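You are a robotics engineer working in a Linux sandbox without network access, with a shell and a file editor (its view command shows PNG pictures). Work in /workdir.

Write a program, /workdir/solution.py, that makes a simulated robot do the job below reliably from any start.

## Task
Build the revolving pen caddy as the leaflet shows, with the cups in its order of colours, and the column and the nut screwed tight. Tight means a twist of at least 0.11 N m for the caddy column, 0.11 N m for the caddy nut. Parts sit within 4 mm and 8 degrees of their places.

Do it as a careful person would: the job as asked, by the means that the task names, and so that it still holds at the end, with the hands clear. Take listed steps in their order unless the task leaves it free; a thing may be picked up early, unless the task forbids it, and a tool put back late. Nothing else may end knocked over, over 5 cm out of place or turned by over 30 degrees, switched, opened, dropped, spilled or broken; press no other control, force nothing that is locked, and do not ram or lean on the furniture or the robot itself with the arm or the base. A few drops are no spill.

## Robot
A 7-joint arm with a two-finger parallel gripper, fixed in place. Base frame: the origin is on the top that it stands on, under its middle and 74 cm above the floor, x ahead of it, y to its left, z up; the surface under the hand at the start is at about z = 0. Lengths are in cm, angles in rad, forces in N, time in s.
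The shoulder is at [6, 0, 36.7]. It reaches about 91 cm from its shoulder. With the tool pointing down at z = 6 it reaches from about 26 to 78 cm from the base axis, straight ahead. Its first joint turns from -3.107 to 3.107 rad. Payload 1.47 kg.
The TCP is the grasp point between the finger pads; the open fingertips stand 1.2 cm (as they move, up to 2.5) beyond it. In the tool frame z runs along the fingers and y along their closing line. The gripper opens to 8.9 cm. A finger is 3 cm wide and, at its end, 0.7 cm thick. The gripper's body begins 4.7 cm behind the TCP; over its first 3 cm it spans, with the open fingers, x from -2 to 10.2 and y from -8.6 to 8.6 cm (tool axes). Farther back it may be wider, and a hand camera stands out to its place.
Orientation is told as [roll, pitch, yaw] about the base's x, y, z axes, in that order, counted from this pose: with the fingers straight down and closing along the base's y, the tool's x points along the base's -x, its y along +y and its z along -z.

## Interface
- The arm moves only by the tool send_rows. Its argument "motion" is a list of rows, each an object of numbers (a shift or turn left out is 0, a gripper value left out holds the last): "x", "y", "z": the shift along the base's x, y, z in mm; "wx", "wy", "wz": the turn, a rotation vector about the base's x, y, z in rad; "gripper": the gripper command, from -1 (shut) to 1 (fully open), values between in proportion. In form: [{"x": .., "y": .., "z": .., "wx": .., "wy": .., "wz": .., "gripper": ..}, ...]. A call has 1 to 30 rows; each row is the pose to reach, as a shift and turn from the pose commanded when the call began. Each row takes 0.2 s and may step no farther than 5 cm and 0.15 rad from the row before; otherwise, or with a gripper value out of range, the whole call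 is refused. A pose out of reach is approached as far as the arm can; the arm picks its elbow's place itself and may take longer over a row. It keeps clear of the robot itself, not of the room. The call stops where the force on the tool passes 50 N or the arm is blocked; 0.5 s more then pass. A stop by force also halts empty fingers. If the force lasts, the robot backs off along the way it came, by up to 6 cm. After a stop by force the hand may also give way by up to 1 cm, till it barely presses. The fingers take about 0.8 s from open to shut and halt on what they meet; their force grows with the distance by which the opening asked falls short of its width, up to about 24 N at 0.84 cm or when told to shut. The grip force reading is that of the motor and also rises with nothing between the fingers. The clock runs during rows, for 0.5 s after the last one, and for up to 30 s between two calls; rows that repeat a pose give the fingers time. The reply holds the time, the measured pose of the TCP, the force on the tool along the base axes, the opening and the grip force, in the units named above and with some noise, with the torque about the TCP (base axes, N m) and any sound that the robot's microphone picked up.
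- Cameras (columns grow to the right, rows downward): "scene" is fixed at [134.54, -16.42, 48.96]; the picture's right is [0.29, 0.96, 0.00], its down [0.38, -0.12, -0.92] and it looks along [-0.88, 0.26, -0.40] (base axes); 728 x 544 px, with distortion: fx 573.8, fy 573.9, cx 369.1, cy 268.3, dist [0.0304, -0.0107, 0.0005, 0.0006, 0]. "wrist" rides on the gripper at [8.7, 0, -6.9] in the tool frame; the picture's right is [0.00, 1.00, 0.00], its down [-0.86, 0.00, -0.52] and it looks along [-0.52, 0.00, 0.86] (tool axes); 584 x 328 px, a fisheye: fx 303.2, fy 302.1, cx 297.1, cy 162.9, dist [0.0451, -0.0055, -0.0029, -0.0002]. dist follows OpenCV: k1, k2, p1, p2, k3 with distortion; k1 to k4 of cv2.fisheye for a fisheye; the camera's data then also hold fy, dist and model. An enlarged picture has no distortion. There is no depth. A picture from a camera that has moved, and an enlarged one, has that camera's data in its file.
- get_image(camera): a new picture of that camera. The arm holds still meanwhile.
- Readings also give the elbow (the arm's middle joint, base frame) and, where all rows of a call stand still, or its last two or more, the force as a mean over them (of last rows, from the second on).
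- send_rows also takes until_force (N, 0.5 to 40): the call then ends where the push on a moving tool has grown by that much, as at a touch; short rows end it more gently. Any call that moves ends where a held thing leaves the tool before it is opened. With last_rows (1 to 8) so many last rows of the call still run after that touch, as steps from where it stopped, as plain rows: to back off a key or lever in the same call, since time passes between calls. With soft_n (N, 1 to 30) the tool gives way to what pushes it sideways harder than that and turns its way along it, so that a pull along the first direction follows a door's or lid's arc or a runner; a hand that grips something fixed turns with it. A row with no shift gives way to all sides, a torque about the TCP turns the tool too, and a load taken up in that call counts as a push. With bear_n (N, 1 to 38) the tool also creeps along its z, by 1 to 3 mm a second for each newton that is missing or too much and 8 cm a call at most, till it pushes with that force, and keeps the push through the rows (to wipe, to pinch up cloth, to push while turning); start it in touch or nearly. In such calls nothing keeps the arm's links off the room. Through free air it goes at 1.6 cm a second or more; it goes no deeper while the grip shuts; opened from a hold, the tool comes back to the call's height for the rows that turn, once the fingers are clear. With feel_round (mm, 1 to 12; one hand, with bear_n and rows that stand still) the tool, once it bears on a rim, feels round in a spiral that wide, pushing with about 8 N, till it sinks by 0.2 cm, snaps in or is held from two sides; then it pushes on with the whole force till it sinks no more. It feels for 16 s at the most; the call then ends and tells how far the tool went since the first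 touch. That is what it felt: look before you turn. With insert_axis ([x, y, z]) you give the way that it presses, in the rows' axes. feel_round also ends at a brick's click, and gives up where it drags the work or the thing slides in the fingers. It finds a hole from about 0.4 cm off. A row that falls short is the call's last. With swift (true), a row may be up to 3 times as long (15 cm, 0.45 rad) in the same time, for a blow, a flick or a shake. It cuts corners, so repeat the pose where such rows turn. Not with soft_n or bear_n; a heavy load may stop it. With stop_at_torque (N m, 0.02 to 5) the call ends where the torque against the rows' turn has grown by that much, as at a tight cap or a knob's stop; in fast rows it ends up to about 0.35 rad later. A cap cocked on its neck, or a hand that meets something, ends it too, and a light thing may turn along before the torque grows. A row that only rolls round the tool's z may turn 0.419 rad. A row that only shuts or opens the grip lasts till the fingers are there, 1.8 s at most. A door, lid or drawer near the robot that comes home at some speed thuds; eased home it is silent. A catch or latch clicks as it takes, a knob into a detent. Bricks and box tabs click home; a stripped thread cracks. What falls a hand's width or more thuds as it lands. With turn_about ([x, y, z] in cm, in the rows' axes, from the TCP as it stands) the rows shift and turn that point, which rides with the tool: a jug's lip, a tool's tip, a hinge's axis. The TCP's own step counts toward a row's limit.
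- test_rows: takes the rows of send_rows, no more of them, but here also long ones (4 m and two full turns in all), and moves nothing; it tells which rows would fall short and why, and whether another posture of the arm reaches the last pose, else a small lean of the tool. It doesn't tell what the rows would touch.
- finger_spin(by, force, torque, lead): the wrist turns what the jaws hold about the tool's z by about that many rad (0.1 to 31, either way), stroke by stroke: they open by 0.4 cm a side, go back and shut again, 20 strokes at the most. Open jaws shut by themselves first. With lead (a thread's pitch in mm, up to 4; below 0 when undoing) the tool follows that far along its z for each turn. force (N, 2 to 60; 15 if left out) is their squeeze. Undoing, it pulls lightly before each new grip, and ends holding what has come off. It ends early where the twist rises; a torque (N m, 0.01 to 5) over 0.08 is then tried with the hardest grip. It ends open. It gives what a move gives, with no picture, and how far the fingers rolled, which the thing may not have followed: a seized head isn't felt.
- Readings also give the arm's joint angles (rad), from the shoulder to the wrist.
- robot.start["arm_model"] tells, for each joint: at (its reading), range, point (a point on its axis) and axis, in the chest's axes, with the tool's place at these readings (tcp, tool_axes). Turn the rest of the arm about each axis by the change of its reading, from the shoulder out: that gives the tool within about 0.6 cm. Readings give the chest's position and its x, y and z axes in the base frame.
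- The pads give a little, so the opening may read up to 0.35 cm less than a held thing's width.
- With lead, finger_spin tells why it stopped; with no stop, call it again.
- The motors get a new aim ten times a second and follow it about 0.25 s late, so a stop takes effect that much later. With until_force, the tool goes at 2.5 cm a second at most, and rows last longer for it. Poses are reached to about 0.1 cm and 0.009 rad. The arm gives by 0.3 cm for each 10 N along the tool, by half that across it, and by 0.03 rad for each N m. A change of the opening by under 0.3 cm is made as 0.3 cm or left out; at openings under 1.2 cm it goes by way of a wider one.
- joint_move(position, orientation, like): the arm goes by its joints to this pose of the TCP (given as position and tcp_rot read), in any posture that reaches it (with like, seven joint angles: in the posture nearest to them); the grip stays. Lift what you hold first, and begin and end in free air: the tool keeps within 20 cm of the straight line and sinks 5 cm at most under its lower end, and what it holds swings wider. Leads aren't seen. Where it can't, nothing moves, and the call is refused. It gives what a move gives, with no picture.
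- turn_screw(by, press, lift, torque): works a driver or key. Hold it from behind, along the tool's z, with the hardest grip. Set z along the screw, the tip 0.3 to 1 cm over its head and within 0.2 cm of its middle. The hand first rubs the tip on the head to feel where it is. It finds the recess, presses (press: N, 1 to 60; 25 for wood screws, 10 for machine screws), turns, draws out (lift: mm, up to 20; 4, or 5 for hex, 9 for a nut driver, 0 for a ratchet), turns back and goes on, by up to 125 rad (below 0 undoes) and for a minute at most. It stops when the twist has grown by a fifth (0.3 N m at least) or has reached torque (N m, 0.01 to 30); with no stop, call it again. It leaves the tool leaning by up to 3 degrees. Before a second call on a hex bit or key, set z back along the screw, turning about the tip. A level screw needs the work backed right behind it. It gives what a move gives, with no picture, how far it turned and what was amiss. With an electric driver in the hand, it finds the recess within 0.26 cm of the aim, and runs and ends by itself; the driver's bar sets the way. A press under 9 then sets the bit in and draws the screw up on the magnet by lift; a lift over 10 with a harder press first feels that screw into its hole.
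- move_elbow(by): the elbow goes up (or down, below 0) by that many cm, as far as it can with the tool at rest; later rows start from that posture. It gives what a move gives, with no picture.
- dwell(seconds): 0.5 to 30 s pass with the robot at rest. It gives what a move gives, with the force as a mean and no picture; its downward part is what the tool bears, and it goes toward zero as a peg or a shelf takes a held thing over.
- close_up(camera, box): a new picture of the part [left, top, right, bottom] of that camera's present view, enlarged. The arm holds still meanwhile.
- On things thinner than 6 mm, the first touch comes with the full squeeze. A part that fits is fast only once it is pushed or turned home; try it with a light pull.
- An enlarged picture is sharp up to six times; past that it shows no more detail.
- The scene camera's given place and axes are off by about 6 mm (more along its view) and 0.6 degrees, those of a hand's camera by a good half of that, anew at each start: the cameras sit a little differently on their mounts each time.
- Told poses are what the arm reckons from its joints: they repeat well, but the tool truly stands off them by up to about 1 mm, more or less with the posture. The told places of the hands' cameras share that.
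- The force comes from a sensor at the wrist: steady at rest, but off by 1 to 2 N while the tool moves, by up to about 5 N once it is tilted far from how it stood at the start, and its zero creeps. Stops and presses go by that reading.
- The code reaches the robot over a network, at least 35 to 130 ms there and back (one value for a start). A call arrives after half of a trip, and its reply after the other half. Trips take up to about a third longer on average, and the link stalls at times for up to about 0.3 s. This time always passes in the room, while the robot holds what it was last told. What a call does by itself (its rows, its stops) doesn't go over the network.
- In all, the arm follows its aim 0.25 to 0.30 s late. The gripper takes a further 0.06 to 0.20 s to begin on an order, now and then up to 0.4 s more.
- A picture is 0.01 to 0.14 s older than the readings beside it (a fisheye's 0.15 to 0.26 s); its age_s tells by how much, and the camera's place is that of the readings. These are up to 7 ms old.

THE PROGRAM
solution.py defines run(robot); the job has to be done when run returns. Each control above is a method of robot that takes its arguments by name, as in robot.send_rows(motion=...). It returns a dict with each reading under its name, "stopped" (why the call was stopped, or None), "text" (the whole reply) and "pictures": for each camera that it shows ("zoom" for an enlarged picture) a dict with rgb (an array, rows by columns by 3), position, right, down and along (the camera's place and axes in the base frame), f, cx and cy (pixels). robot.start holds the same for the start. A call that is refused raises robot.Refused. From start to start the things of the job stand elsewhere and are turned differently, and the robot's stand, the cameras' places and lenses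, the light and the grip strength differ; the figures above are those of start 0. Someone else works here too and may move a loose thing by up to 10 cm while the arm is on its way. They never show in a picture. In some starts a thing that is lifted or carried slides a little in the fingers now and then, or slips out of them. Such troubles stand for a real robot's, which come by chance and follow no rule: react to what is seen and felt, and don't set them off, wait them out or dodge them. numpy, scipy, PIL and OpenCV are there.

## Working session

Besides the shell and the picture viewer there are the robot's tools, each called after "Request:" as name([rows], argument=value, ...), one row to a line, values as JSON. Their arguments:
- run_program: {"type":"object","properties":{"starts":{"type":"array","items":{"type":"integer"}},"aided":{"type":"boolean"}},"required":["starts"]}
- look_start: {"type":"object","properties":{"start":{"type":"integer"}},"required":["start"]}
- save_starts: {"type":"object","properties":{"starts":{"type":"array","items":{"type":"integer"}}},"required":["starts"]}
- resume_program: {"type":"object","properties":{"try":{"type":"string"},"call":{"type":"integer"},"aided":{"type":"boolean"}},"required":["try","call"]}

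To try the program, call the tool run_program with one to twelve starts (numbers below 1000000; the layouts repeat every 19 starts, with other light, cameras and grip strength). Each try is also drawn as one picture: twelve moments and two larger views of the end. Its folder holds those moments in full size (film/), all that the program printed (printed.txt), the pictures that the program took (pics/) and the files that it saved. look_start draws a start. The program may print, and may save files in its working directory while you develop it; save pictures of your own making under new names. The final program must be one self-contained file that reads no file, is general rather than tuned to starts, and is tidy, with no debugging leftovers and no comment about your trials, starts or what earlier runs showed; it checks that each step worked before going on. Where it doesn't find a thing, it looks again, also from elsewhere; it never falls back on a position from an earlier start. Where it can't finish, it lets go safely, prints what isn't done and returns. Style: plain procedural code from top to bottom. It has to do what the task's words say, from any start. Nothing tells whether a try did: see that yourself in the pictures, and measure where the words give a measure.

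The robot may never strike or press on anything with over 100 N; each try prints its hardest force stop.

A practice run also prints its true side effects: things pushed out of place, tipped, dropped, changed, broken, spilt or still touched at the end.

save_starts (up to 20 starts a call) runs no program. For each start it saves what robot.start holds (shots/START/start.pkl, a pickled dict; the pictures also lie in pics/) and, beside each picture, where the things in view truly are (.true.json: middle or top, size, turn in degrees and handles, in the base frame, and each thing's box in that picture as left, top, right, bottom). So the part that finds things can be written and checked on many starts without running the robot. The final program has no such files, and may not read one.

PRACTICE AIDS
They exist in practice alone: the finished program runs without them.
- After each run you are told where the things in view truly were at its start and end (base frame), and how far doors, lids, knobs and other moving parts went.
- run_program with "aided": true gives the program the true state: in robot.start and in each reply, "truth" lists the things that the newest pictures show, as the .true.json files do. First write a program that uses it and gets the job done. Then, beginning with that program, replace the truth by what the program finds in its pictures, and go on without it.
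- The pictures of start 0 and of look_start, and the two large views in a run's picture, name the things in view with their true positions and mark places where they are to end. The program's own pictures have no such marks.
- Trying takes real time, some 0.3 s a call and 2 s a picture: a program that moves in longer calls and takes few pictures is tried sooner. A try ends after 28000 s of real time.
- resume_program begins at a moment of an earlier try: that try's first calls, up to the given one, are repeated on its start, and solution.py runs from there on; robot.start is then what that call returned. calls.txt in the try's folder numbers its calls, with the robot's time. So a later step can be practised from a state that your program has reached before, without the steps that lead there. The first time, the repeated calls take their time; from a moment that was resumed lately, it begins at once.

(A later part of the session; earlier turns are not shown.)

```bash
cd /workdir; cat src/d_look.py
```

```text
# ---------------------------------------------------------------- looking

def look(target=None, radius=None):
    """A picture from where the hand is; given a target, an enlarged one of so wide a ring round it."""
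    robot = S["robot"]
    note(robot.dwell(seconds=0.5))
    if target is None:
        return view_of(robot.get_image(camera="wrist")["pictures"]["wrist"])
    right, down, along = CAMERA_AXES @ S["R"].T
    lens = dict(robot.start["pictures"]["wrist"], position=S["p"] + S["R"] @ CAMERA_AT, right=right, down=down, along=along)
    size = np.array(lens["rgb"].shape[1::-1])
    half = np.clip(lens["f"] * radius / np.linalg.norm(target - lens["position"]), 30, size[1] / 2)
    middle = np.clip(pixels(lens, target), half, size - half)
    box = [int(v) for v in np.r_[middle - half, middle + half]]
    return view_of(robot.close_up(camera="wrist", box=box)["pictures"]["zoom"])


def joint_travel(q):
    """A measure of how far the arm has to go to these postures."""
    return np.abs(q - S["q"]) @ [1.0, 1.0, 0.0, 0.7, 0.4, 0.4, 0.25]


def go_to_best(p, R, cost, gap=1.5):
    """Travels to the cheapest of these poses that the arm can reach with room to spare."""
    q, usable = postures(p, R)
    p, R, q, cost = p[usable], R[usable], q[usable], cost[usable]
    if len(q):
        cylinders, balls = cylinders_of(S["parts"] + S["built"]), carried_balls(S["opening"])
        room = np.minimum(hand_room(p, R, balls, cylinders), funnel_room(p, R, balls) + gap).min(1)
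        room = np.minimum(room, arm_room(q, cylinders))
        cost = cost + 0.5 * joint_travel(q) + np.maximum(0, np.abs(q[:, 4]) - 0.8)
        for k in [k for k in np.argsort(cost) if room[k] > gap][:6]:
            if travel(p[k], R[k], q[k]):
                return True
    return False


def aim_camera(target, distance, tilt=25.0, earlier=(), across=None, others=()):
    """Points the camera at a target from about this tilt, past the other parts and not as in earlier views.

    With across, the picture's long side lies in that direction."""
    sights = np.vstack([UP] + [np.cos(t) * UP + np.sin(t) * circle(12) for t in np.radians([13, 26, 40, 54])])
    cost = np.abs(angle_between(sights, UP) - tilt) / 15
    near = target + np.vstack([1.5 * circle(6), 0 * UP])
    cost += [6 * np.mean(thickness(cylinders_of(others), target + distance * s, near) > 0) for s in sights]
    for view in earlier:
        cost += np.maximum(0, 50 - angle_between(sights, view["position"] - target)) / 10
    aimed = turn(UP, np.arange(12) * np.pi / 6) @ TOOL_DOWN @ turn(np.array([0.0, 1.0, 0.0]), 0.44)
    R = np.vstack([frame(sight) @ aimed for sight in sights])
    sights, cost = np.repeat(sights, 12, 0), np.repeat(cost, 12)
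    cost += angle_between(R[:, :, 2], -UP) / 40
    if across is not None:
        cost += 4 * (1 - np.abs(R[:, :, 1] @ across))
    for view in earlier:
        cost += 0.7 * (1 + R[:, :, 1] @ view["right"])
    for farther in (1.0, 1.25, 1.6):
        if go_to_best(target + farther * distance * sights - R @ CAMERA_AT, R, cost):
            return True
    return False


def board_views(spread=(-28, -9, 9, 28), aside=0.0):
    """Pictures from high over the board, from its nearer end to the other."""
    middle, axes, _ = S["boxes"]["board"]
    targets = [middle + axes @ [along, aside, 0] for along in spread]
    if np.linalg.norm(targets[0] - S["p"]) > np.linalg.norm(targets[-1] - S["p"]):
        targets.reverse()
    return [look() for target in targets if aim_camera(target, 46, 0, across=axes[:, 1])]


def fit_board(views, mount):
    board, = fit([find_board(views)], views, (2.0, 1.5, 1.0, 0.7, 0.5), slack=STANDING, mount=mount)
    S["boxes"]["board"] = board["p"] * [1, 1, 0], axes_of(board), np.r_[BOARD_HALF + 0.2, BOARD_TOP]
    for view in views:
        board_colour(view)
    return support(board, views, loose=0.3)[0]


def first_look():
    """Finds the board, keeping high over the table; returns the pictures."""
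    set_opening(0.0)
    slide(np.r_[S["p"][:2], max(S["p"][2], 40.0)])
    views, side = [], np.sign(S["p"][1]) or 1.0
    for bearings in ((45, 0, -45), (-72, 72)):
        for bearing in side * np.radians(bearings):
            R = turn(UP, bearing) @ turn(np.array([1.0, 0.0, 0.0]), -0.45) @ turn(UP, np.pi / 2) @ TOOL_DOWN
            p = S["pivots"][0] * [1, 1, 0] + turn(UP, bearing) @ [44, 0, 56] - R @ CAMERA_AT
            if go_to_best(p[None], R[None], np.zeros(1)):
                views.append(look())
        if fit_board(views, False) > 0.3:
            views += board_views()
            if fit_board(views, True) > 0.3:
                return views
        del S["boxes"]["board"]
    raise Trouble("the kit's board is not to be seen")


def close_views(part, others, views=()):
    """The earlier views and, if the camera can get there, an enlarged one of this part from a new side."""
    middle, size = middle_of(part), np.hypot(radius_of(part), height_of(part) / 2)
    if aim_camera(middle, 17 + size, 32, views, others=others):
        return [*views, look(middle, size + 2.5)]
    return list(views)


def calibrate(views):
    """Finds the foot, and from close pictures of it how the camera sits on the hand."""
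    for foot, _ in find("foot", "dark", views, []):
        close = []
        for _ in range(4):
            close = close_views(foot, [], close)
        foot, = fit([foot], close, (0.8, 0.6, 0.4, 0.3, 0.2, 0.12, 0.1), slack=STANDING, mount=True)
        if len(close) > 1 and support(foot, close)[0] > 0.4:
            S["base"], S["done"] = np.r_[foot["p"][:2], BOARD_TOP], {0}
            rebuild()
            above = postures(S["base"] + 32 * UP, TOOL_DOWN)[0][0]
            S["lean back"] = min(S["lean back"], above[1] - 0.1)
            return
    raise Trouble("the foot is not to be seen")


def find_block(views):
    """Maps the wooden block and the column that stands in it."""
    known = S["parts"] + S["built"]
    starts = [dict(shape="column", colour="steel", p=np.r_[(place + shift)[:2], BLOCK_FLOOR], a=UP)
              for place in spots("block", "wood", views, known)[:3] for shift in 0.7 * circle(5)]
    columns = [fit([start], views, (1.0, 0.7, 0.5, 0.3, 0.2), slack=STANDING, others=known)[0] for start in starts]
    column = max(columns, key=lambda c: support(c, views, others=known)[0], default=None)
    if column and support(column, views, others=known)[0] > 0.3:
        S["boxes"]["block"] = column["p"] * [1, 1, 0], S["boxes"]["board"][1], np.array([2.35, 2.35, 2.9])
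        S["parts"].append(column)
        return True
    return False


# ---------------------------------------------------------------- the caddy and the loose parts

def place_of(step):
    """The part of a step as it is to sit in the caddy."""
    shape, colour, level, _, seat = STEPS[step]
    p = S["base"] + level * UP
    if seat is not None:
        count, spread = SEATS[DECK_OF[shape]][:2]
        p = p + turn(UP, S["spins"].get(DECK_OF[shape], 0.0) - seat * 2 * np.pi / count) @ [spread, 0, 0]
    return dict(shape=shape, colour=colour, p=p, a=UP, spin=S["spins"].get(shape, 0.0))


def rebuild():
    S["built"] = [place_of(step) for step in sorted(S["done"])]


def without(part, parts):
    return [other for other in parts if other is not part]


def refit_caddy(views, level, others=(), reach=0.3):
    """Corrects the caddy's place and its decks' turn by the parts near a level; False if they aren't there."""
    core = [part for part in S["built"] if part["shape"] not in DECK_OF and part["p"][2] + height_of(part) > level - 6]
    others = [*others, *S["parts"], *(part for part in S["built"] if all(part is not c for c in core))]
    best, fitted = (0.0, None), core
    for wide in (reach, 1.0, 1.5):
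        if best[0] < 0.5:
            start = [best_spin(part, views, others + without(part, fitted)) if part["shape"] in SEATS else part
                     for part in fitted]
            fitted = fit(start, views, np.geomspace(wide, 0.1, 4 + int(3 * wide)), slack=TURNING, others=others)
            borne, count = np.array([support(part, views, others=others + without(part, fitted)) for part in fitted]).T
            if count.sum() < 40:
                return True
            best = max(best, (borne @ count / count.sum(), fitted), key=lambda b: b[0])
    if best[0] < 0.33:
        return False
    S["base"] = S["base"] + (best[1][0]["p"] - core[0]["p"]) * [1, 1, 0]
    S["spins"].update({part["shape"]: part["spin"] for part in best[1] if part["shape"] in SEATS})
    rebuild()
    return True


def find_caddy(views):
    """Finds the caddy where it stood, or else where its widest part shows in these pictures."""
    widest = max(S["built"], key=radius_of)
    places = [S["base"]] + spots(widest["shape"], widest["colour"], views, [])[:3]
    for place in places + [place + shift for shift in 1.5 * circle(4) for place in places]:
        S["base"] = np.r_[place[:2], BOARD_TOP]
        rebuild()
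        if refit_caddy(views, 0.0, reach=0.6):
            return
    S["base"] = places[0]
    rebuild()


def rested(part, views, others, within=0.3):
    """A part that stands about upright on the board, on the table or in the block, put exactly so."""
    floor = BOARD_TOP * (off_board(part["p"]) < 0)
    if part["shape"] == "column" and "block" in S["boxes"] and box_distance(part["p"], S["boxes"]["block"]) < 0:
        floor, within = BLOCK_FLOOR, 0.8
    if angle_between(part["a"], UP) < 6 and abs(part["p"][2] - floor) < within:
        level = posed(part, np.r_[middle_of(part)[:2], floor], swing(part["a"], UP) @ axes_of(part))
        return fit([level], views, np.geomspace(within, 0.1, 4), slack=STANDING, others=others)[0]
    return part


def inspect(part, others):
    """A part as close pictures from two or three sides show it, or None if it isn't there."""
    views = close_views(part, others)
    for _ in range(2):
        views = close_views(part, others, views)
        found, score = best_fit(part["shape"], part["colour"], middle_of(part), views, others, [part])
        if score > 0.5:
            return dict(rested(found, views, others), views=views)
        part = found if score > 0.3 else part
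    return None


def steps_left():
    return sorted(set(range(len(STEPS))) - S["done"])


def missing_parts():
    wanted = [STEPS[step][:2] for step in steps_left()]
    for part in S["parts"]:
        wanted.remove((part["shape"], part["colour"]))
    return sorted(wanted, key=lambda kind: list(SPOT_SIZES).index(kind[0]))


def add_parts(views):
    """Puts the missing parts on the map, as far as these pictures show them; doubtful ones get a close look."""
    doubtful = []
    for shape, colour in missing_parts():
        if shape == "column" and "block" not in S["boxes"] and find_block(views):
            continue
        found = find(shape, colour, views, S["parts"] + S["built"])
        if found:
            part = rested(found[0][0], views, S["parts"] + S["built"], 1.4)
            S["parts"].append(part)
            if found[0][1] < 0.5 or off_board(middle_of(part)) > 0:
                doubtful.append([part] + [other for other, _ in found[1:3]])
    for candidates in doubtful:
        rest = without(candidates[0], S["parts"])
        part = next(filter(None, (inspect(candidate, rest + S["built"]) for candidate in candidates)), None)
        S["parts"] = rest + [part] * bool(part)


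def survey(views):
    """Maps the loose parts anew, looking farther round the board while some are missing."""
    known = S["parts"] + S["built"]
    S["parts"] = [part for part in S["parts"] if score_of(part, views, without(part, known)) > 0.38]
    S["unmapped"] = 11.0
    due = place_of(steps_left()[0])
    if known[1:] and (due["shape"], due["colour"]) in missing_parts() and support(due, views, True, known)[0] > 0.25:
        S["parts"] += filter(None, [inspect(due, S["parts"] + S["built"])])
    add_parts(views)
    for spread, aside in (((-40, -14, 14, 40), -16), ((-40, -14, 14, 40), 16)):
        if missing_parts():
            views = views + board_views(spread, aside)
            add_parts(views)
    S["unmapped"] = -10.0
```

```bash
cd /workdir; sed -n 1,300p src/e_job.py
```

```text
# ---------------------------------------------------------------- choosing a grip

def width_of(part):
    return 2 * GRIP_ZONES[part["shape"]][0]


def grips_of(part, lean):
    """Poses in the tool frame in which the pads hold a part at this lean, with their costs, the cheapest first."""
    _, low, high = GRIP_ZONES[part["shape"]]
    tip, axis = fingertip(width_of(part)), np.array([np.sin(np.radians(lean)), 0, -np.cos(np.radians(lean))])
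    span = 1.5 + (high - low) / 2
    x, depth = np.meshgrid(0.3 * np.arange(-int(span / 0.3), span / 0.3) * (lean != 0), np.arange(-span, 3, 0.1))
    places = np.unique(np.c_[x.ravel(), 0 * x.ravel(), tip - depth.ravel()], axis=0) - axis * (low + high) / 2
    line = places[:, None] + np.arange(low + 0.025, high, 0.05)[:, None] * axis
    inside = np.minimum(1.5 - np.abs(line[..., 0]), 1.75 - np.abs(line[..., 2] - tip + 1.75))
    hold = np.minimum(0.1 * np.clip(inside, 0, 0.5).sum(1), 2.0)
    cost = 1.5 / np.maximum(hold, 0.01) + 0.1 * np.linalg.norm(places + high * axis - tip * UP, axis=1)
    return [(cost[k], dict(part, p=places[k], a=axis)) for k in np.argsort(cost) if hold[k] > 0.17]


def way_out(R):
    """The steepest direction in which open fingers slide off a part."""
    return unit(UP - R[..., 1] * R[..., 2:, 1])


def pull_of(part):
    """The shortest level shift that takes a part out from under the robot's stand."""
    shifts = np.vstack([0 * UP] + [far * circle(12) for far in (2, 4, 6, 9)])
    points = part_balls(part)[:, :3] * [1, 1, 0] + 8 * UP
    return shifts[np.argmax(box_distance(points + shifts[:, None], S["boxes"]["stand"]).min(1) > 0)]


def gripping_balls(part, margin=0.4):
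    """The hand, open by this margin to either side of a part and reaching as far as when it is shut."""
    opening = width_of(part) + 2 * margin
    return hand_balls(opening) + [0, 0, fingertip(width_of(part)) - fingertip(opening), 0, 0]


def tool_poses(held, targets, cylinders):
    """The tool's poses that bring a held part to these targets with room for the fingertips, and each one's target."""
    R = np.vstack([axes_of(t) @ turn(UP, np.arange(36) * np.pi / 18) @ axes_of(held).T for t in targets])
    index = np.repeat(np.arange(len(targets)), 36)
    p = np.array([t["p"] for t in targets])[index] - R @ held["p"]
    keep = R[:, 2, 2] < -0.4
    if keep.any():
        balls = gripping_balls(held)
        keep[keep] = hand_room(p[keep], R[keep], balls[balls[:, 2] == balls[:, 2].max()], cylinders).min(1) > 0
    return p[keep], R[keep], index[keep]


def rate(held, p, R, cylinders, loose, pull=0.0):
    """The cost of each pose for taking or leaving a part and of the way out of it, and the posture at that way's end."""
    balls, out = gripping_balls(held), way_out(R)
    room = hand_room(p, R, balls, cylinders)
    cost = 0.08 * np.exp(-np.maximum(room, 0) / 0.6).sum(1) + (angle_between(R[:, :, 2], -UP) / 35) ** 2
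    cost += np.mean(np.maximum(-funnel_room(p, R, balls[balls[:, 3] > 0.9]), 0), 1) + 2 * (1 - out[:, 2])
    fine, above = room.min(1) > 0, np.zeros((len(p), 7))
    for rise in (2.0, 5.0, RISE):
        if fine.any():
            at, axes = (p + rise * out)[fine], R[fine]
            fine[fine] = ((hand_room(at, axes, balls, cylinders).min(1) > 0)
                          & (hand_room(at + pull, axes, part_balls(held), loose).min(1) > -0.3))
    for rise in (0.0, RISE / 2, RISE):
        if fine.any():
            q, usable = postures((p + rise * out)[fine], R[fine], above[fine] if rise else None)
            above[fine] = q
            cost[fine] += 0.3 * np.maximum(np.abs(q[:, 4]) - 0.6, 0) + np.maximum(q[:, 3] - S["range"][3, 1] + 0.2, 0) * 4
            fine[fine] = usable & (arm_room(q, cylinders) > 0)
    for q in S["shunned"]:
        cost += 3 * np.exp(-np.sum((above - q) ** 2, 1) / 0.15)
    return np.where(fine, cost + np.maximum(np.abs(above[:, 6]) - 2.5, 0), np.inf), above


def plan(part, goals, leans):
    """The best way to take a part so that it can be left at one of the goals: its cost, pose and posture, or None."""
    loose = cylinders_of(without(part, S["parts"]))
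    around = np.vstack([loose, cylinders_of(S["built"])])
    at_pick = np.vstack([around, cylinders_of([part])])
    best = None
    for lean in leans:
        tried = []
        for cost, held in grips_of(part, lean):
            cost += (1 + abs(lean) / 15) * (lean != 0) * (part["a"][2] > 0.6)
            if len(tried) >= 10 or (best and cost + best[4] * 0.6 > best[0]):
                break
            if any(np.linalg.norm(held["p"] - other) < 0.22 * 1.3 ** len(tried) for other in tried):
                continue
            p, R, _ = tool_poses(held, [part], at_pick)
            there = tool_poses(held, goals, around) if len(p) else (p,)
            if len(there[0]):
                tried.append(held["p"])
                taking, q = rate(held, p, R, at_pick, loose, pull_of(part))
                k = np.argmin(taking + 0.4 * joint_travel(q))
                if taking[k] < np.inf:
                    both = taking[k] + 0.4 * joint_travel(q[k]) + rate(held, *there[:2], around, loose)[0].min()
                    if cost + both < (best[0] if best else np.inf):
                        best = cost + both, p[k], R[k], q[k], both
    return best and best[:4]


def building_site():
    """Where the foot stands, or else the nearest place on the board where the large deck clears the robot's stand."""
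    places = S["base"] + plan_grid((9, 9), 0.25, 0).reshape(-1, 3)
    apart, gap = np.linalg.norm(places - S["base"], axis=1), box_distance(places + 7 * UP, S["boxes"]["stand"])
    if gap[np.argmin(apart)] > 10.2 or len(S["done"]) > 1:
        return S["base"]
    return places[np.argmin(apart + 50 * (gap < 10.8) + 20 * (off_board(places) > -6.5))]


def free_spots(part, size):
    """A few places on the board with so much room round them and more, clear of where the caddy grows."""
    middle, axes, _ = S["boxes"]["board"]
    places = middle + plan_grid(BOARD_HALF - size - 1.5, 1.5, BOARD_TOP).reshape(-1, 3) @ axes.T
    room = np.linalg.norm(places - building_site(), axis=1) - (10.5 if part["shape"] == "large deck" else 12.0)
    for cylinder in cylinders_of(without(part, S["parts"])):
        room = np.minimum(room, cylinder_distance(places + 0.3 * UP, cylinder))
    for name, (centre, turned, half) in S["boxes"].items():
        if name != "board":
            room = np.minimum(room, box_distance(places, (centre, turned, half + 30 * UP)))
    reach = np.linalg.norm((places - S["pivots"][0])[:, :2], axis=1)
    cost = (0.5 * np.maximum(6 + size - room, 0) + 0.15 * np.maximum(np.abs(reach - 46) - 9, 0)
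            + 0.03 * np.linalg.norm(places - part["p"], axis=1) + 0.2 * np.maximum(off_board(places) + 7, 0))
    chosen = []
    for k in np.argsort(cost):
        if len(chosen) < 4 and room[k] > size + 0.7 and all(np.linalg.norm(places[k] - c) > 6 for c in chosen):
            chosen.append(places[k])
    return chosen


def standing_goals(part):
    return [dict(part, p=spot, a=UP) for spot in free_spots(part, radius_of(part))]


def lying_goals(part):
    """A few ways in which a part may lie on a free spot so that it can be stood up from there."""
    parts, goals, size = S["parts"], [], max(radius_of(part), height_of(part) / 2)
    for spot, a in itertools.product(free_spots(part, size), circle(4) @ S["boxes"]["board"][1].T):
        goal = dict(part, p=spot + radius_of(part) * UP - a * height_of(part) / 2, a=a)
        S["parts"] = without(part, parts) + [goal]
        if len(goals) < 3 and plan(goal, standing_goals(goal), (45, -45)):
            goals.append(goal)
    S["parts"] = parts
    return goals


def choose(part, step):
    """The plan for a part's next move and its goals: to its place if possible, else upright or lying on a free spot."""
    options = [(standing_goals, (0, 15, -15, 25, -25, 45, -45, 35, -35, 55, -55)),
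               (lying_goals, (90, -90, 70, -70, 45, -45, 135, -135, 120, -120))]
    if step is not None:
        options.insert(0, (lambda _: [place_of(step)], (0,) if part["shape"] in SCREWED else (0, 8, -8, 14, -14, 21, -21)))
    for rank, (goals_of, leans) in enumerate(options):
        goals = goals_of(part)
        best = plan(part, goals, leans) if goals else None
        if best:
            return best[1:], goals, step if rank == 0 else None
    raise Trouble("there is no way to grip the " + name_of(part))


# ---------------------------------------------------------------- taking a part

def replace(part, new):
    S["parts"] = without(part, S["parts"]) + [new] * bool(new)
    if not new:
        raise Trouble("the " + name_of(part) + " is not where it was")
    return new


def is_upright(part):
    return angle_between(part["a"], UP) < 7


def measure(part):
    """Measures a loose part from where the hand is, and from the side as well if it isn't upright."""
    others = without(part, S["parts"]) + S["built"]
    view = look(middle_of(part), np.hypot(radius_of(part), height_of(part) / 2) + 2.5)
    found, score = best_fit(part["shape"], part["colour"], middle_of(part), [view], others, [part])
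    if score < 0.42:
        return replace(part, inspect(part, others))
    same = np.linalg.norm(middle_of(found) - middle_of(part)) < 0.6 and abs(found["a"] @ part["a"]) > 0.97
    if same and part.get("views"):
        found, = fit([part], part["views"] + [view], (0.2, 0.12, 0.1), others=others)
    elif not is_upright(found):
        return replace(part, inspect(found, others))
    return replace(part, dict(rested(found, [view], others), views=part.get("views") if same else None, fresh=S["p"]))


def go_near(p, R, q):
    """Goes to a pose in free air; a small step is made directly."""
    if np.linalg.norm(p - S["p"]) < 2.5 and turn_between(S["R"], R) < 16:
        slide(p, R)
    elif not travel(p, R, q):
        raise Trouble("there is no clear way there")


def is_between_fingers(part):
    view = look(S["p"] + S["R"] @ [0, 0, 3], 8.0)
    others = without(part, S["parts"]) + S["built"]
    found, = fit([part], [view], (0.5, 0.3, 0.2, 0.12), slack=TURNING, others=others)
    borne, count = support(found, [view], others=others, loose=0.08)
    return count < 25 or (borne > 0.3 and np.linalg.norm(found["p"] - part["p"]) < 0.6)


def check_hold():
    if abs(S["opening"] - width_of(S["held"])) > 0.5:
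        raise Trouble("the " + name_of(S["held"]) + " is not in the fingers")


def grip(part, step):
    """Grips a part for its next move; returns that move's goals and its step, or None for a free spot."""
    part = replace(part, dict(part, fresh=None))
    if not is_upright(part) and not part.get("views"):
        part = replace(part, inspect(part, without(part, S["parts"]) + S["built"]))
    for _ in range(5):
        (p, R, q), goals, direct = choose(part, step)
        cylinders = cylinders_of(S["parts"] + S["built"])
        margin = next(m for m in (0.9, 0.75, 0.6, 0.4) if m == 0.4 or all(
            hand_room((p + rise * way_out(R))[None], R[None], gripping_balls(part, m), cylinders).min() > 0 for rise in (0, 2, 5)))
        if abs(S["opening"] - width_of(part) - 2 * margin) > 0.25:
            set_opening(width_of(part) + 2 * margin)
        go_near(p + RISE * way_out(R), R, q)
        if part.get("fresh") is not None and np.linalg.norm(part["fresh"] - S["p"]) < 6:
            break
        part = measure(part)
    else:
        raise Trouble("the " + name_of(part) + " could not be measured")
    astray = slide(p, R, 0.5, until_force=5) or np.linalg.norm(S["p"] - p) > 0.5 or not is_between_fingers(part)
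    if not astray:
        set_opening(0.0)
        note(S["robot"].dwell(seconds=0.5))
    if astray or abs(S["opening"] - width_of(part)) > 0.45:
        S["shunned"].append(q)
        set_opening(width_of(part) + 2 * margin)
        slide(p + RISE * way_out(R), R)
        raise Trouble("the fingers missed the " + name_of(part))
    held = in_tool(part)
    S["held"] = posed(held, held["p"] * [1, 0, 1], swing(held["a"], held["a"] * [1, 0, 1]) @ axes_of(held))
    S["parts"] = without(part, S["parts"])
    return goals, direct


def lift():
    pull = pull_of(in_room(S["held"]))
    if pull.any():
        slide(S["p"] + pull + 0.4 * UP, step=0.5, until_force=6)
    slide(S["p"] + RISE * way_out(S["R"]), step=1.5)
    check_hold()


# ---------------------------------------------------------------- leaving a part

def measure_held(view):
    """Finds how the part really sits in the fingers."""
    part, slack = in_room(S["held"]), (0.5, 0.03, 0.5, 0.003, 0.15, 0.05)
    starts = [part] + [moved(part, S["R"] @ shift, S["R"] @ [0, angle, 0]) for angle in (0, -0.25, 0.25)
                       for shift in ([0, 0, 0], [0, 0, 0.5], [0, 0, -0.5], [0.6, 0, 0], [-0.6, 0, 0], [0, 0, 1.1])]
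    best = None, 0.0
    for k, start in enumerate(starts):
        found, = fit([start], [view], (0.5, 0.4, 0.3, 0.2, 0.12, 0.08)[2 * (k == 0):], False, slack, S["R"], S["built"])
        best = max(best, (found, support(found, [view], False, S["built"], 0.03)[0]), key=lambda b: b[1])
        if best[1] > 0.55:
            break
    if best[1] < 0.3:
        raise Trouble("the " + name_of(part) + " is not to be made out in the fingers")
    S["held"] = in_tool(best[0])


def placing(goals):
    """The best pose for leaving the held part at one of the goals, the posture above it and that goal."""
    held, loose = S["held"], cylinders_of(S["parts"])
    around = np.vstack([loose, cylinders_of(S["built"])])
    p, R, index = tool_poses(dict(held, p=held["p"] - 0.1 * held["a"]), goals, around)
    if len(p):
        cost, q = rate(held, p, R, around, loose)
        cost += 0.4 * joint_travel(q) + 0.3 * index
        if held["shape"] in SEATS:
            x, y, _ = (R @ axes_of(held)[:, 0]).T
            toward = S["pivots"][0] - S["base"]
            cost += 1.5 * np.cos(SEATS[held["shape"]][0] * (np.arctan2(y, x) - np.arctan2(toward[1], toward[0])))
        k = np.argmin(cost)
        if cost[k] < np.inf:
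            return goals[index[k]]["p"] - R[k] @ held["p"], R[k], q[k], goals[index[k]]
    raise Trouble("there is no way to set the " + name_of(held) + " down")


def go_over(goals):
    """Carries the held part to above one of the goals; returns that goal."""
    p, R, q, goal = placing(goals)
    go_near(p + RISE * UP, R, q)
    check_hold()
    return goal


def aligned(goal):
    """The tool's pose that puts the held part at a goal with the least turn."""
    R = swing(S["R"] @ S["held"]["a"], goal["a"]) @ S["R"]
    return goal["p"] - R @ S["held"]["p"], R
```

```bash
cd /workdir; sed -n 300,560p src/e_job.py; cat dev/tail.py dev/drops.py dev/base.py dev/simplan.py dev/mkmap.py dev/show.py
```

```text
def looking_height(goal, step):
    """The lowest height over its goal at which the caddy hides little of the held part from the camera."""
    p, R = aligned(goal)
    least, points = 1.3 + (0 if step is None else STEPS[step][3]), part_balls(goal)[:, :3]
    for height in np.arange(least, RISE, 1.0):
        if np.mean(thickness(cylinders_of(S["built"]), p + R @ CAMERA_AT + height * UP, points + height * UP) > 0) < 0.1:
            return height
    return RISE


def hover(goal, step):
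    """Brings the held part exactly over its goal, by a picture of both; returns the goal as seen there."""
    for _ in range(4):
        (p, R), height = aligned(goal), looking_height(goal, step)
        if slide(p + height * UP, R, 0.5, until_force=5):
            raise Trouble("something is in the way of the " + name_of(goal))
        view = look(S["p"] + S["R"] @ [0, 0, 4], 9.0)
        check_hold()
        measure_held(view)
        if step is not None:
            if not refit_caddy([view], goal["p"][2], [in_room(S["held"])]):
                raise Trouble("the caddy is not where it was")
            goal = place_of(step)
        p, R = aligned(goal)
        room = hand_room(p[None], R[None], gripping_balls(goal), cylinders_of(S["parts"] + S["built"])).min()
        if room < -0.25 or turn_between(S["R"], R) > 12:
            slide(S["p"] + (RISE - height) * UP, step=1.5)
            goal = go_over([goal])
        elif np.linalg.norm((p - S["p"])[:2]) < 0.7 and p[2] + height - S["p"][2] < 0.9:
            slide(p + height * UP, R)
            return goal
    raise Trouble("the " + name_of(goal) + " won't come to rest in the fingers")


def height_over(goal):
    return in_room(S["held"])["p"][2] - goal["p"][2]


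def lower(goal, allowed):
    """Lowers the held part till it bears, more firmly where a bevel has to guide it; tells whether it got home."""
    for force in (5, 8, 12):
        slide(S["p"] - (height_over(goal) + 0.4) * UP, step=0.25, until_force=force)
        check_hold()
        if height_over(goal) < allowed:
            return True
    return False


def screw_down(goal):
    """Turns the column or the nut till it is tight, and tells whether it got so and went all the way down."""
    level = S["p"][2] - height_over(goal)
    if angle_between(S["R"][:, 2], -UP) > 2.5 or np.linalg.norm((S["p"] - goal["p"])[:2]) > 0.2:
        set_opening(width_of(goal) + 1.4)
        slide(np.r_[goal["p"][:2], S["p"][2]], swing(S["R"][:, 2], -UP) @ S["R"], 0.3)
    for _ in range(5):
        reply = note(S["robot"].finger_spin(by=20, force=15, torque=TWIST, lead=1.0))
        if reply["stopped"]:
            return "torque" in reply["stopped"] and S["p"][2] < level + 0.5
    return False


def set_down(goals, step):
    """Carries the held part to one of the goals and lowers it home; returns that goal."""
    goal = go_over(goals)
    allowed = 0.92 if step is not None and goal["shape"] in SCREWED else 0.28
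    for attempt in range(3):
        goal = hover(goal, step)
        start = S["p"]
        if lower(goal, allowed):
            return goal
        if attempt and step is not None:
            note(S["robot"].send_rows(motion=[row([0, 0, 0])] * 3, bear_n=8, feel_round=3, insert_axis=[0, 0, -1]))
            if height_over(goal) < allowed:
                return goal
        slide(np.r_[S["p"][:2], start[2]], step=1.0)
    raise Trouble("the " + name_of(goal) + " won't go down")


def let_go(goal, screwed=False):
    """Leaves the held part at its goal, screwed tight if so told, and draws the hand back; returns the part."""
    part = dict(goal, spin=in_room(S["held"])["spin"], views=None)
    tight = screw_down(goal) if screwed else True
    set_opening(width_of(part) + 0.8)
    S["parts"].append(part)
    S["held"] = None
    slide(S["p"] + 3 * UP, step=0.75)
    slide(S["p"] + (RISE - 3) * UP)
    if not tight:
        raise Trouble("the " + name_of(part) + " did not get tight")
    return part


def is_seated(step, views):
    """Whether the pictures show a step's part in its place."""
    part, others = place_of(step), S["parts"] + [place_of(other) for other in S["done"] - {step}]
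    found, = fit([part], views, (0.3, 0.2, 0.12, 0.1), slack=(0.5, 0.5, 0.08, 0.03, 0.03, 0.1), others=others)
    near = np.linalg.norm(found["p"] - part["p"]) < 0.3 and angle_between(found["a"], UP) < 5
    return near and support(found, views, others=others)[0] > 0.33


def confirm(part, step, views):
    """Counts a part in if the pictures show it in its place."""
    loose, S["parts"] = S["parts"], without(part, S["parts"])
    if part["shape"] in SEATS:
        S["spins"][part["shape"]] = part["spin"]
    S["done"].add(step)
    rebuild()
    if not (refit_caddy(views, part["p"][2]) and is_seated(step, views)):
        S["parts"] = loose
        S["done"].remove(step)
        rebuild()
    return step in S["done"]


# ---------------------------------------------------------------- the job

def in_the_way():
    """The loose parts that the foot or the large deck would meet or cover."""
    site = building_site()
    return [part for part in S["parts"] if np.linalg.norm((part_balls(part)[:, :3] - site)[:, :2], axis=1).min()
            < (7.0 if part["shape"] in ("ring", "large deck") else 10.7)]


def shift_foot(site):
    """Lifts the foot a little by its spindle and stands it on the site."""
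    set_opening(3.5)
    R = turn(UP, np.arange(12) * np.pi / 6) @ TOOL_DOWN
    low = np.tile(S["base"] + 6.1 * UP, (len(R), 1))
    room = hand_room(low, R, hand_balls(3.5), cylinders_of(S["parts"])).min(1)
    if not go_to_best(low + RISE * UP, R, 20 * np.maximum(1 - room, 0)):
        raise Trouble("there is no clear way to the foot")
    if not refit_caddy([look(S["base"] + 3 * UP, 9.0)], 0.0):
        raise Trouble("the foot is not where it was")
    if not slide(S["base"] + 6.1 * UP, step=0.5, until_force=5):
        set_opening(0.0)
        note(S["robot"].dwell(seconds=0.5))
        if abs(S["opening"] - 1.4) < 0.4:
            start = S["p"]
            slide(start + 1.2 * UP, step=0.3)
            slide(start + 1.2 * UP + site - S["base"], step=0.4, until_force=15)
            slide(S["p"] - 1.8 * UP, step=0.2, until_force=10)
            S["base"] = S["base"] + (S["p"] - start) * [1, 1, 0]
            rebuild()
        set_opening(3.5)
    slide(S["p"] + RISE * UP)
    if not refit_caddy([look(S["base"] + 3 * UP, 9.0)], 0.0):
        raise Trouble("the foot is not where it was put")


def move(part, step):
    """Takes a part to its place in the caddy or, without a step or if that can't be done at once, to a free spot."""
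    if step is not None and part["shape"] not in SCREWED and np.linalg.norm(part["p"] - place_of(step)["p"]) < 1.0:
        others = without(part, S["parts"]) + S["built"]
        if confirm(part, step, close_views(part, others, close_views(part, others))):
            return
    goals, step = grip(part, step)
    screwed = step is not None and part["shape"] in SCREWED
    started = screwed and np.linalg.norm(in_room(S["held"])["p"] - goals[0]["p"]) < 0.92
    if not started:
        lift()
    part = let_go(goals[0] if started else set_down(goals, step), screwed)
    if step is not None and not confirm(part, step, [look(middle_of(part), radius_of(part) + 7)]):
        raise Trouble("the " + name_of(part) + " does not sit in its place")


def advance(step):
    """Makes the next move towards a step."""
    shape, colour = STEPS[step][:2]
    parts = [part for part in S["parts"] if (part["shape"], part["colour"]) == (shape, colour)]
    if shape in ("ring", "large deck") and in_the_way():
        move(in_the_way()[0], None)
    elif building_site() is not S["base"]:
        shift_foot(building_site())
    elif parts:
        move(min(parts, key=lambda part: (part["p"][2] < 5, not is_upright(part))), step)
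    else:
        raise Trouble("the " + name_of(place_of(step)) + " is not to be found")


def check_caddy():
    """Looks at the caddy from all round and counts out any cup or pot that has left its seat."""
    views, middle = [], S["base"] + 10 * UP
    for _ in range(3):
        if aim_camera(middle, 30, 35, views):
            views.append(look(middle, 14.0))
    if views and refit_caddy(views, 0.0):
        for step, part in zip(sorted(S["done"]), S["built"]):
            others = without(part, S["built"])
            if part["shape"] in DECK_OF and support(part, views, others=others)[1] > 40 and not is_seated(step, views):
                S["done"].remove(step)
        rebuild()


def put_down():
    """Gets rid of what the hand holds: on a free spot if it can, else straight below."""
    if S["held"] and abs(S["opening"] - width_of(S["held"])) < 0.5:
        try:
            lift()
            part = in_room(S["held"])
            let_go(set_down(standing_goals(part) if is_upright(part) else lying_goals(part) + standing_goals(part), None))
        except Trouble:
            while not slide(S["p"] - 10 * UP, step=0.4, until_force=4) and S["p"][2] > 1.5:
                pass
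            set_opening(S["opening"] + 1.0)
            slide(S["p"] + RISE * UP)
    S["held"] = None


def look_again():
    """Maps the caddy and the loose parts afresh."""
    set_opening(0.0)
    views = board_views()
    find_caddy(views)
    survey(views)
    top = max((part for part in S["built"] if part["shape"] not in DECK_OF), key=lambda part: part["p"][2])
    if aim_camera(middle_of(top), 25, 25):
        refit_caddy([look(middle_of(top), 11.0)], top["p"][2])


def build():
    """Works through the leaflet's steps; after any trouble it empties the hand and looks again."""
    troubles = 0
    for _ in range(70):
        try:
            advance(steps_left()[0])
            if not steps_left():
                check_caddy()
                if not steps_left():
                    return
                raise Trouble("a part has left its seat")
        except Trouble as trouble:
            troubles += 1
            if troubles > 12:
                raise
            print("Trying again:", trouble)
            put_down()
            look_again()
    raise Trouble("the work does not get on")


def run(robot):
    begin(robot)
    try:
        views = first_look()
        map_clutter(views)
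        calibrate(views)
        survey(views)
        map_clutter(views)
        build()
        print("The caddy is built.")
    except Trouble as trouble:
        put_down()
        print("Gave up:", trouble)
        print("Not in place:", ", ".join(name_of(dict(shape=STEPS[k][0], colour=STEPS[k][1])) for k in steps_left()))


# ---- development only: records the replies
import pickle as _pickle, time as _time, traceback as _tb
np.set_printoptions(precision=2, suppress=True, linewidth=200)
_LOG, _SNAP, _EV, _GRID = [], {}, [], {}
def _ev(*a):
    _EV.append('%4d ' % (len(_LOG) - 1) + ' '.join(('%.2f' % x if isinstance(x, float) else str(x)) for x in a))
def _strip(p): return {k: v for k, v in p.items() if k != 'views'} if p else p
def _desc(p): return '%s p%s t%.0f' % (name_of(p), p['p'], angle_between(p['a'], UP)) if isinstance(p, dict) else p
class _Rec:
    def __init__(self, robot):
        self._r, self.start, self.Refused = robot, robot.start, robot.Refused
        _LOG.append(('start', {}, robot.start, 0))
    def __getattr__(self, name):
        def call(**kw):
            try:
                r = getattr(self._r, name)(**kw)
            except self.Refused as e:
                _LOG.append((name, kw, str(e), _time.process_time())); _ev('REFUSED', name, str(e)[:200]); raise
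            keep = dict(r, pictures={c: dict(p, rgb=None) for c, p in r.get('pictures', {}).items()})
            _LOG.append((name, kw, keep, _time.process_time()))
            if name in ('get_image', 'close_up'):
                s = {k: (v.copy() if hasattr(v, 'copy') else v) for k, v in S.items() if k not in ('robot', 'clutter')}
                s.update(parts=[_strip(p) for p in S['parts']], held=_strip(S['held']))
                _SNAP[len(_LOG) - 1] = s
            if r.get('stopped') and 'as much as was asked' not in r['stopped']: _ev('STOP', name, r['stopped'][:200])
            if r.get('sound') or 'sound' in r.get('text', ''): _ev('SOUND', r.get('sound') or r['text'][r['text'].index('sound'):][:90])
            return r
        return call
def _watch(name, say):
    f = globals()[name]
    def g(*a, **k):
        r = f(*a, **k); m = say(r, *a)
        if m is not None: _ev(name, *m)
        return r
    globals()[name] = g
_watch('measure', lambda r, p: (_desc(r), 'moved', middle_of(r) - middle_of(p)))
_watch('inspect', lambda r, p, o: (_desc(p), '->', _desc(r)))
_watch('grip', lambda r, p, s: (name_of(p), 'step', r[1], 'w', S['opening'], 'tilt', angle_between(S['R'][:, 2], -UP), 'held', S['held']['p'], S['held']['a']))
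_watch('measure_held', lambda r, v: (S['held']['p'], S['held']['a'], float(support(in_room(S['held']), [v], False, S['built'], .03)[0])))
_watch('refit_caddy', lambda r, *a: (r, S['base'], np.array(list(S['spins'].values())), _last[0], _last[1]))
_watch('lower', lambda r, g, a: (name_of(g), height_over(g), r))
_watch('screw_down', lambda r, g: (r, height_over(g), S['p'] - S['base']))
_sup, _last = support, [0, 0, 0]
def support(p, *a, **k):
    r = _sup(p, *a, **k); _last[:] = float(r[0]), r[1], p; return r
_watch('is_seated', lambda r, s, v: (name_of(place_of(s)), bool(r), _last[0], _last[1], _last[2]['p'] - place_of(s)['p']))
_watch('is_between_fingers', lambda r, p: (bool(r), _last[0], _last[1], _last[2]['p'] - p['p']))
_watch('follow', lambda r, q: (S['q'] - q,))
_watch('survey', lambda r, v: (len(S['parts']), 'missing', missing_parts()))
_watch('travel', lambda r, *a: None if r else ('FAILED', a[0]))
def _init(self, m):
    Exception.__init__(self, m); _ev('TROUBLE', m)
Trouble.__init__ = _init
_la, _n = look_again, [0]
def look_again():
    _n[0] += 1
    if _n[0] > _MAX_TROUBLES: raise RuntimeError('dev limit')
    _la()
_MAX_TROUBLES = 7
_run = run
def run(robot):
    try:
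        _run(_Rec(robot))
    except Exception as e:
        _ev(_tb.format_exc()); print(repr(e)[:200])
    finally:
        _LOG[0] = ('start', {}, dict(robot.start), 0)
        _pickle.dump((_LOG, _SNAP, np.float16(S['clutter'])), open('log2.pkl', 'wb'))
        open('events.txt', 'w').write('\n'.join(_EV) + '\n')
        print('done', len(S['done']), 'calls', len(_LOG), 'cpu', round(_time.process_time()))


# ---- development only: lets some parts fall, to practise the recovery
_lift0, _DROPS = lift, None
def lift():
    global _DROPS
    if _DROPS is None:
        rng = np.random.default_rng(int(abs(S['mount'].sum()) * 1e6))
        names = ['ring', 'large deck', 'collar', 'column', 'small deck', 'nut', 'pot', 'blue cup', 'green cup', 'yellow cup', 'red cup', 'orange cup']
        w = np.array([1, 1, 1, 3, 1, 1, 1.5, .8, .8, .8, .8, .8])
        _DROPS = list(rng.choice(names, 3, replace=False, p=w / w.sum()))
    if name_of(S['held']) in _DROPS:
        _DROPS.remove(name_of(S['held']))
        slide(S['p'] + 5.5 * way_out(S['R']), step=1.5)
        set_opening(S['opening'] + 0.8)
        slide(S['p'] + 3 * UP)
        raise Trouble('dev drop ' + name_of(S['held']))
    _lift0()
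import os; os.environ["OPENBLAS_NUM_THREADS"]="1"
import pickle, sys, json, glob, time, os, warnings
sys.path.insert(0,'/workdir/dev')
from mont import mont
for f in sorted(glob.glob('/workdir/src/[a-z]_*.py')): exec(compile(open(f).read(), f, 'exec'))
np.set_printoptions(precision=2, suppress=True, linewidth=170)
class Fake:
    class Refused(Exception): pass
def start_of(s):
    r = Fake(); r.start = pickle.load(open(f'/workdir/shots/{s}/start.pkl','rb')); begin(r); return r.start
def truth_of(s):
    T=[]
    for f in glob.glob(f'/workdir/shots/{s}/pics/*scene*.true.json'):
        d=json.load(open(f)); T+= d if isinstance(d,list) else d.get('things',d)
    return T
def true_board(T):
    col=[t for t in T if t['name']=='caddy column'][0]; u=turn(UP,np.radians(col['yaw']))
    return np.array(col['centre'])*[1,1,0]-u@[20,-5,0], u
def old_view(p, opening=0.0):
    A=np.array([p['right'],p['down'],p['along']]); S['R']=A.T@CAMERA_AXES; S['p']=p['position']-S['R']@CAMERA_AT; S['opening']=opening
    return view_of(p)
NAMES={'caddy foot':('foot','dark'),'bearing ring':('ring','blue'),'large deck':('large deck','white'),'small deck':('small deck','white'),'brass collar':('collar','brass'),'caddy column':('column','steel'),'caddy nut':('nut','dark'),'clip pot':('pot','teal')}
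for c in 'blue green yellow red orange'.split(): NAMES[c+' pen cup']=('cup',c)
def true_parts(T):
    out=[]
    for t in T:
        if t['name'] not in NAMES: continue
        sh,col=NAMES[t['name']]
        if any(o['shape']==sh and np.linalg.norm(o['c']-t['centre'])<.5 for o in out): continue
        h=max(r[4] for r in SHAPES[sh])
        out.append(dict(shape=sh,colour=col,c=np.array(t['centre']),p=np.array(t['centre'])-h/2*UP,a=UP.copy(),spin=np.radians(t['yaw']),tilt=t.get('tilt',0),yaw=t['yaw']))
    return out
def draw(view, parts, gain=1.5, scale=1, others=None):
    im=np.clip(view['rgb']*gain,0,255).astype(np.uint8)
    im=cv2.resize(im,None,fx=scale,fy=scale,interpolation=cv2.INTER_CUBIC)
    for part in parts:
        P=edges_of(part,camera_of(view)[0],np.zeros((0,8)) if others is None else others)[0]
        for u in (pixels(view,P)+.5)*scale-.5:
            if np.abs(u).max()<5000: cv2.circle(im,(int(u[0]*16),int(u[1]*16)),12,(255,0,255),-1,cv2.LINE_AA,4)
    return im
def plot(X, m=None, u=None, k=2.5):
    im=np.full((int(150*k),int(140*k),3),255,np.uint8)
    f=lambda p:(int((p[0]+40)*k),int((80-p[1])*k))
    cv2.rectangle(im,f((-14,-14)),f((14,21)),(150,150,150),1)
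    if m is not None:
        for b in m+board_rim()[0]@u.T: cv2.circle(im,f(b),1,(0,0,0),-1)
    for x in X:
        c=cv2.applyColorMap(np.uint8([[np.clip(x[2]/30*255,0,255)]]),cv2.COLORMAP_JET)[0,0][::-1]
        cv2.circle(im,f(x),2,tuple(int(v) for v in c),-1)
    cv2.rectangle(im,(0,0),(im.shape[1]-1,20),(0,0,0),-1)
    return im
def load(d):
    log, marks = pickle.load(open(f'/workdir/runs/{d}/log.pkl','rb'))
    for _,_,r,_ in log:
        if isinstance(r,dict):
            for p in r.get('pictures',{}).values(): p['rgb']=cv2.imdecode(p['rgb'],1)
    return log, marks
def load_views(d):
    log, marks = load(d); r=Fake(); r.start=log[0][2]; begin(r); V={}; T=[]
    for k,(n,kw,r,_) in enumerate(log):
        if not isinstance(r,dict): continue
        if 'position' in r: note(r)
        T+=r.get('truth',[])
        if n in('get_image','close_up'): V[k+1]=view_of(list(r['pictures'].values())[0])
    survey=[v for k,v in V.items() if k<=marks[0][0]]
    groups={}
    for m in marks[1:]: groups.setdefault(m[1],(m[2],[]))[1].append(V[m[0]])
    return survey, groups, T
def load2(d):
    """loads a run with snapshots; returns log; at(k) restores the state at picture call k and gives its view"""
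    global LOG,SNAP,PICS,GRID
    d=glob.glob(f'/workdir/runs/{d}')[0]
    LOG,SNAP,GRID=pickle.load(open(d+'/log2.pkl','rb'))
    files=sorted((f for f in glob.glob(d+'/pics/*.png') if not os.path.basename(f).startswith('000')),key=lambda f:int(os.path.basename(f).split('_')[0]))
    PICS=dict(zip(sorted(SNAP),files)); assert len(files)==len(SNAP),(len(files),len(SNAP))
    r=Fake(); r.start=LOG[0][2]; begin(r); S['clutter']=np.float64(GRID); return LOG
def at(k):
    k=max(j for j in SNAP if j<=k); S.update({a:(b.copy() if hasattr(b,'copy') else b) for a,b in SNAP[k].items()})
    p=dict(list(LOG[k][2]['pictures'].values())[0],rgb=cv2.imread(PICS[k])[...,::-1].copy()); return view_of(p)
def truth_at(k):
    k=max(j for j in SNAP if j<=k); return LOG[k][2].get('truth',[])
def brief(p): return '%s p%s a%s s%.2f'%(name_of(p),p['p'],p['a'],p.get('spin',0)) if p else None
exec(open('dev/base.py').read())
class Kin:
    class Refused(Exception): pass
    def reply(s,stop=None):
        p,R=[v[0] for v in forward(s.q)[:2]]
        if S.get('leaf') is not None:
            b=carried_balls(s.w); d=(box_distance(p+b[:,:3]@R.T,S['leaf'])-b[:,3]).min(); s.leaf=min(s.leaf,d)
        return {'position':p,'joint angles':s.q,'tcp_rot':Rotation.from_matrix(R@TOOL_DOWN).as_euler('xyz'),'grip_width':s.w,'contact_force':[0,0,0],'stopped':stop}
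    def joint_move(s,position,orientation,like):
        q0=s.q; s.n+=1
        for t in np.linspace(0,1,12): s.q=q0+(np.array(like)-q0)*t; r=s.reply()
        s.top=max(s.top,position[2]); return r
    def dwell(s,seconds): return s.reply()
    def finger_spin(s,**k): return s.reply('torque')
    def send_rows(s,motion,until_force=None,**k):
        m=motion[-1]
        if 'gripper' in m:
            s.w=(m['gripper']+1)/2*8.9
            if s.w==0 and s.near: s.w=width_of(s.near)
            return s.reply()
        p,R=[v[0] for v in forward(s.q)[:2]]; d=np.array([m['x'],m['y'],m['z']])/10; stop=None
        if until_force and S['held'] and len(motion)>3 and abs(d[2]/len(motion))<.3 and s.low: d[2]+=.4; stop='touch'
        q,ok=postures(p+d,Rotation.from_rotvec([m['wx'],m['wy'],m['wz']]).as_matrix()@R,s.q[None])
        if not ok[0]: print('  (slide unusable)',q[0])
        s.q=q[0]; return s.reply(stop)
def look(*a): return None
def inspect(part,others): return dict(part,views=[1])
def measure(part):
    K.near=part; return replace(part,dict(part,fresh=S['p']))
def measure_held(v): pass
def refit_caddy(*a,**k): return True
_lower=lower
def lower(*a):
    K.low=True; r=_lower(*a); K.low=False; return r
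def is_between_fingers(p): return True
def confirm(part,step,v):
    if part['shape'] in SEATS: S['spins'][part['shape']]=part['spin']
    S['parts']=without(part,S['parts']); S['done'].add(step); rebuild(); return True
_sd=set_down
def set_down(goals,step):
    h=S['held']; t1=angle_between(S['R'][:,2],-UP); r=_sd(goals,step); t2=angle_between(S['R'][:,2],-UP)
    if step is None or t1>2 or t2>2: OUT.append('%s%s %.0f>%.0f'%(name_of(h).replace(' ',''),'' if step is not None else '*' if r['a'][2]>.5 else '_',t1,t2))
    return r
def shift_foot(site):
    OUT.append('foot %.1f'%np.linalg.norm(site-S['base'])); S['base']=site; rebuild()
def setup(s):
    global K
    st=start_of(s); K=Kin(); K.q=np.array([0,-.2,0,1.75,0,1.59,0.]); K.w=0; K.near=None; K.low=False; K.leaf=99; K.n=K.top=0; S['robot']=K
    M,L=pickle.load(open(f'/tmp/map{s}.pkl','rb')); S.update(M); S['done']={0}; rebuild(); S['unmapped']=-10; note(K.reply())
    S['lean back']=min(-.72,postures(S['base']+32*UP,TOOL_DOWN)[0][0][1]-.1)
    if L:
        A=turn(UP,np.radians(L[0]['yaw'])); S['leaf']=np.array(L[0]['centre']),A@turn(np.array([1.,0,0]),-np.arctan2(19.3,26.5)),np.array([21,.3,16.4])
for s in map(int,sys.argv[1:] if __name__=="__main__" else []):
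    setup(s)
    OUT=[]; t=time.time()
    for k in range(30):
        if len(S['done'])==len(STEPS): break
        step=min(set(range(len(STEPS)))-S['done'])
        try: advance(step)
        except Trouble as e:
            OUT.append('!!'+str(e)); S['held']=None; S['done'].add(step); rebuild()
    print(s,'cpu',round(time.time()-t),'moves',K.n,'leaf',round(K.leaf,1),'; '.join(OUT),flush=True)
exec(open('dev/base.py').read())
for s in map(int,sys.argv[1:]):
    V,G,T=load_views(f'009_start{s}'); fit_board(V,True); P=true_parts(T); S['done']=set()
    foot=find('foot','dark',V,[])[0][0]; Z=G['caddy foot'][1]
    foot,=fit([foot],Z,(.8,.6,.4,.3,.2,.12,.1),slack=STANDING,mount=True)
    S['base'],S['done']=np.r_[foot['p'][:2],.9],{0}; rebuild()
    find_block(V); c=[p for p in P if p['shape']=='column'][0]
    print(s,'column',S['parts'][0]['p']-c['p'] if S['parts'] else None, round(score_of(S['parts'][0],V,[]),2))
    parts=[]
    for q in P:
        if q['shape']=='foot': continue
        if q['tilt']>3:
            t,vs=[g for g in G.values() if np.linalg.norm(np.array(g[0]['centre'])-q['c'])<1][0]
            q=best_fit(q['shape'],q['colour'],q['c'],vs,[])[0]
        else: q=dict(shape=q['shape'],colour=q['colour'],p=q['p'],a=UP,spin=best_spin(q,V)['spin'] if q['shape'] in SEATS else 0)
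        parts.append(q)
    S['parts']=parts; map_clutter(V)
    L=[t for t in T if t['name']=='leaflet' and 'size' in t]
    pickle.dump(({k:S[k] for k in ('parts','boxes','clutter','base')},L[:1]),open(f'/tmp/map{s}.pkl','wb'))
# show.py run:call ... draws the state over the pictures
exec(open('dev/base.py').read())
ims=[];L=[];cur=None
for a in sys.argv[1:]:
    d,k=a.split(':'); raw=k.endswith('r'); k=int(k.rstrip('r'))
    if d!=cur: load2(d.replace('_','_start')); cur=d
    v=at(k); P=S['parts']+S['built']+([in_room(S['held'])] if S['held'] else [])
    im=np.clip(v['rgb']*1.3,0,255).astype(np.uint8)
    if not raw:
        for p in P: im=draw(dict(v,rgb=im),[p],1,others=cylinders_of(without(p,P),True))
    ims.append(cv2.resize(im,(480,480*im.shape[0]//im.shape[1]),interpolation=cv2.INTER_AREA)); L.append(a)
mont(ims,3,'dev/a.png',labels=L)
```

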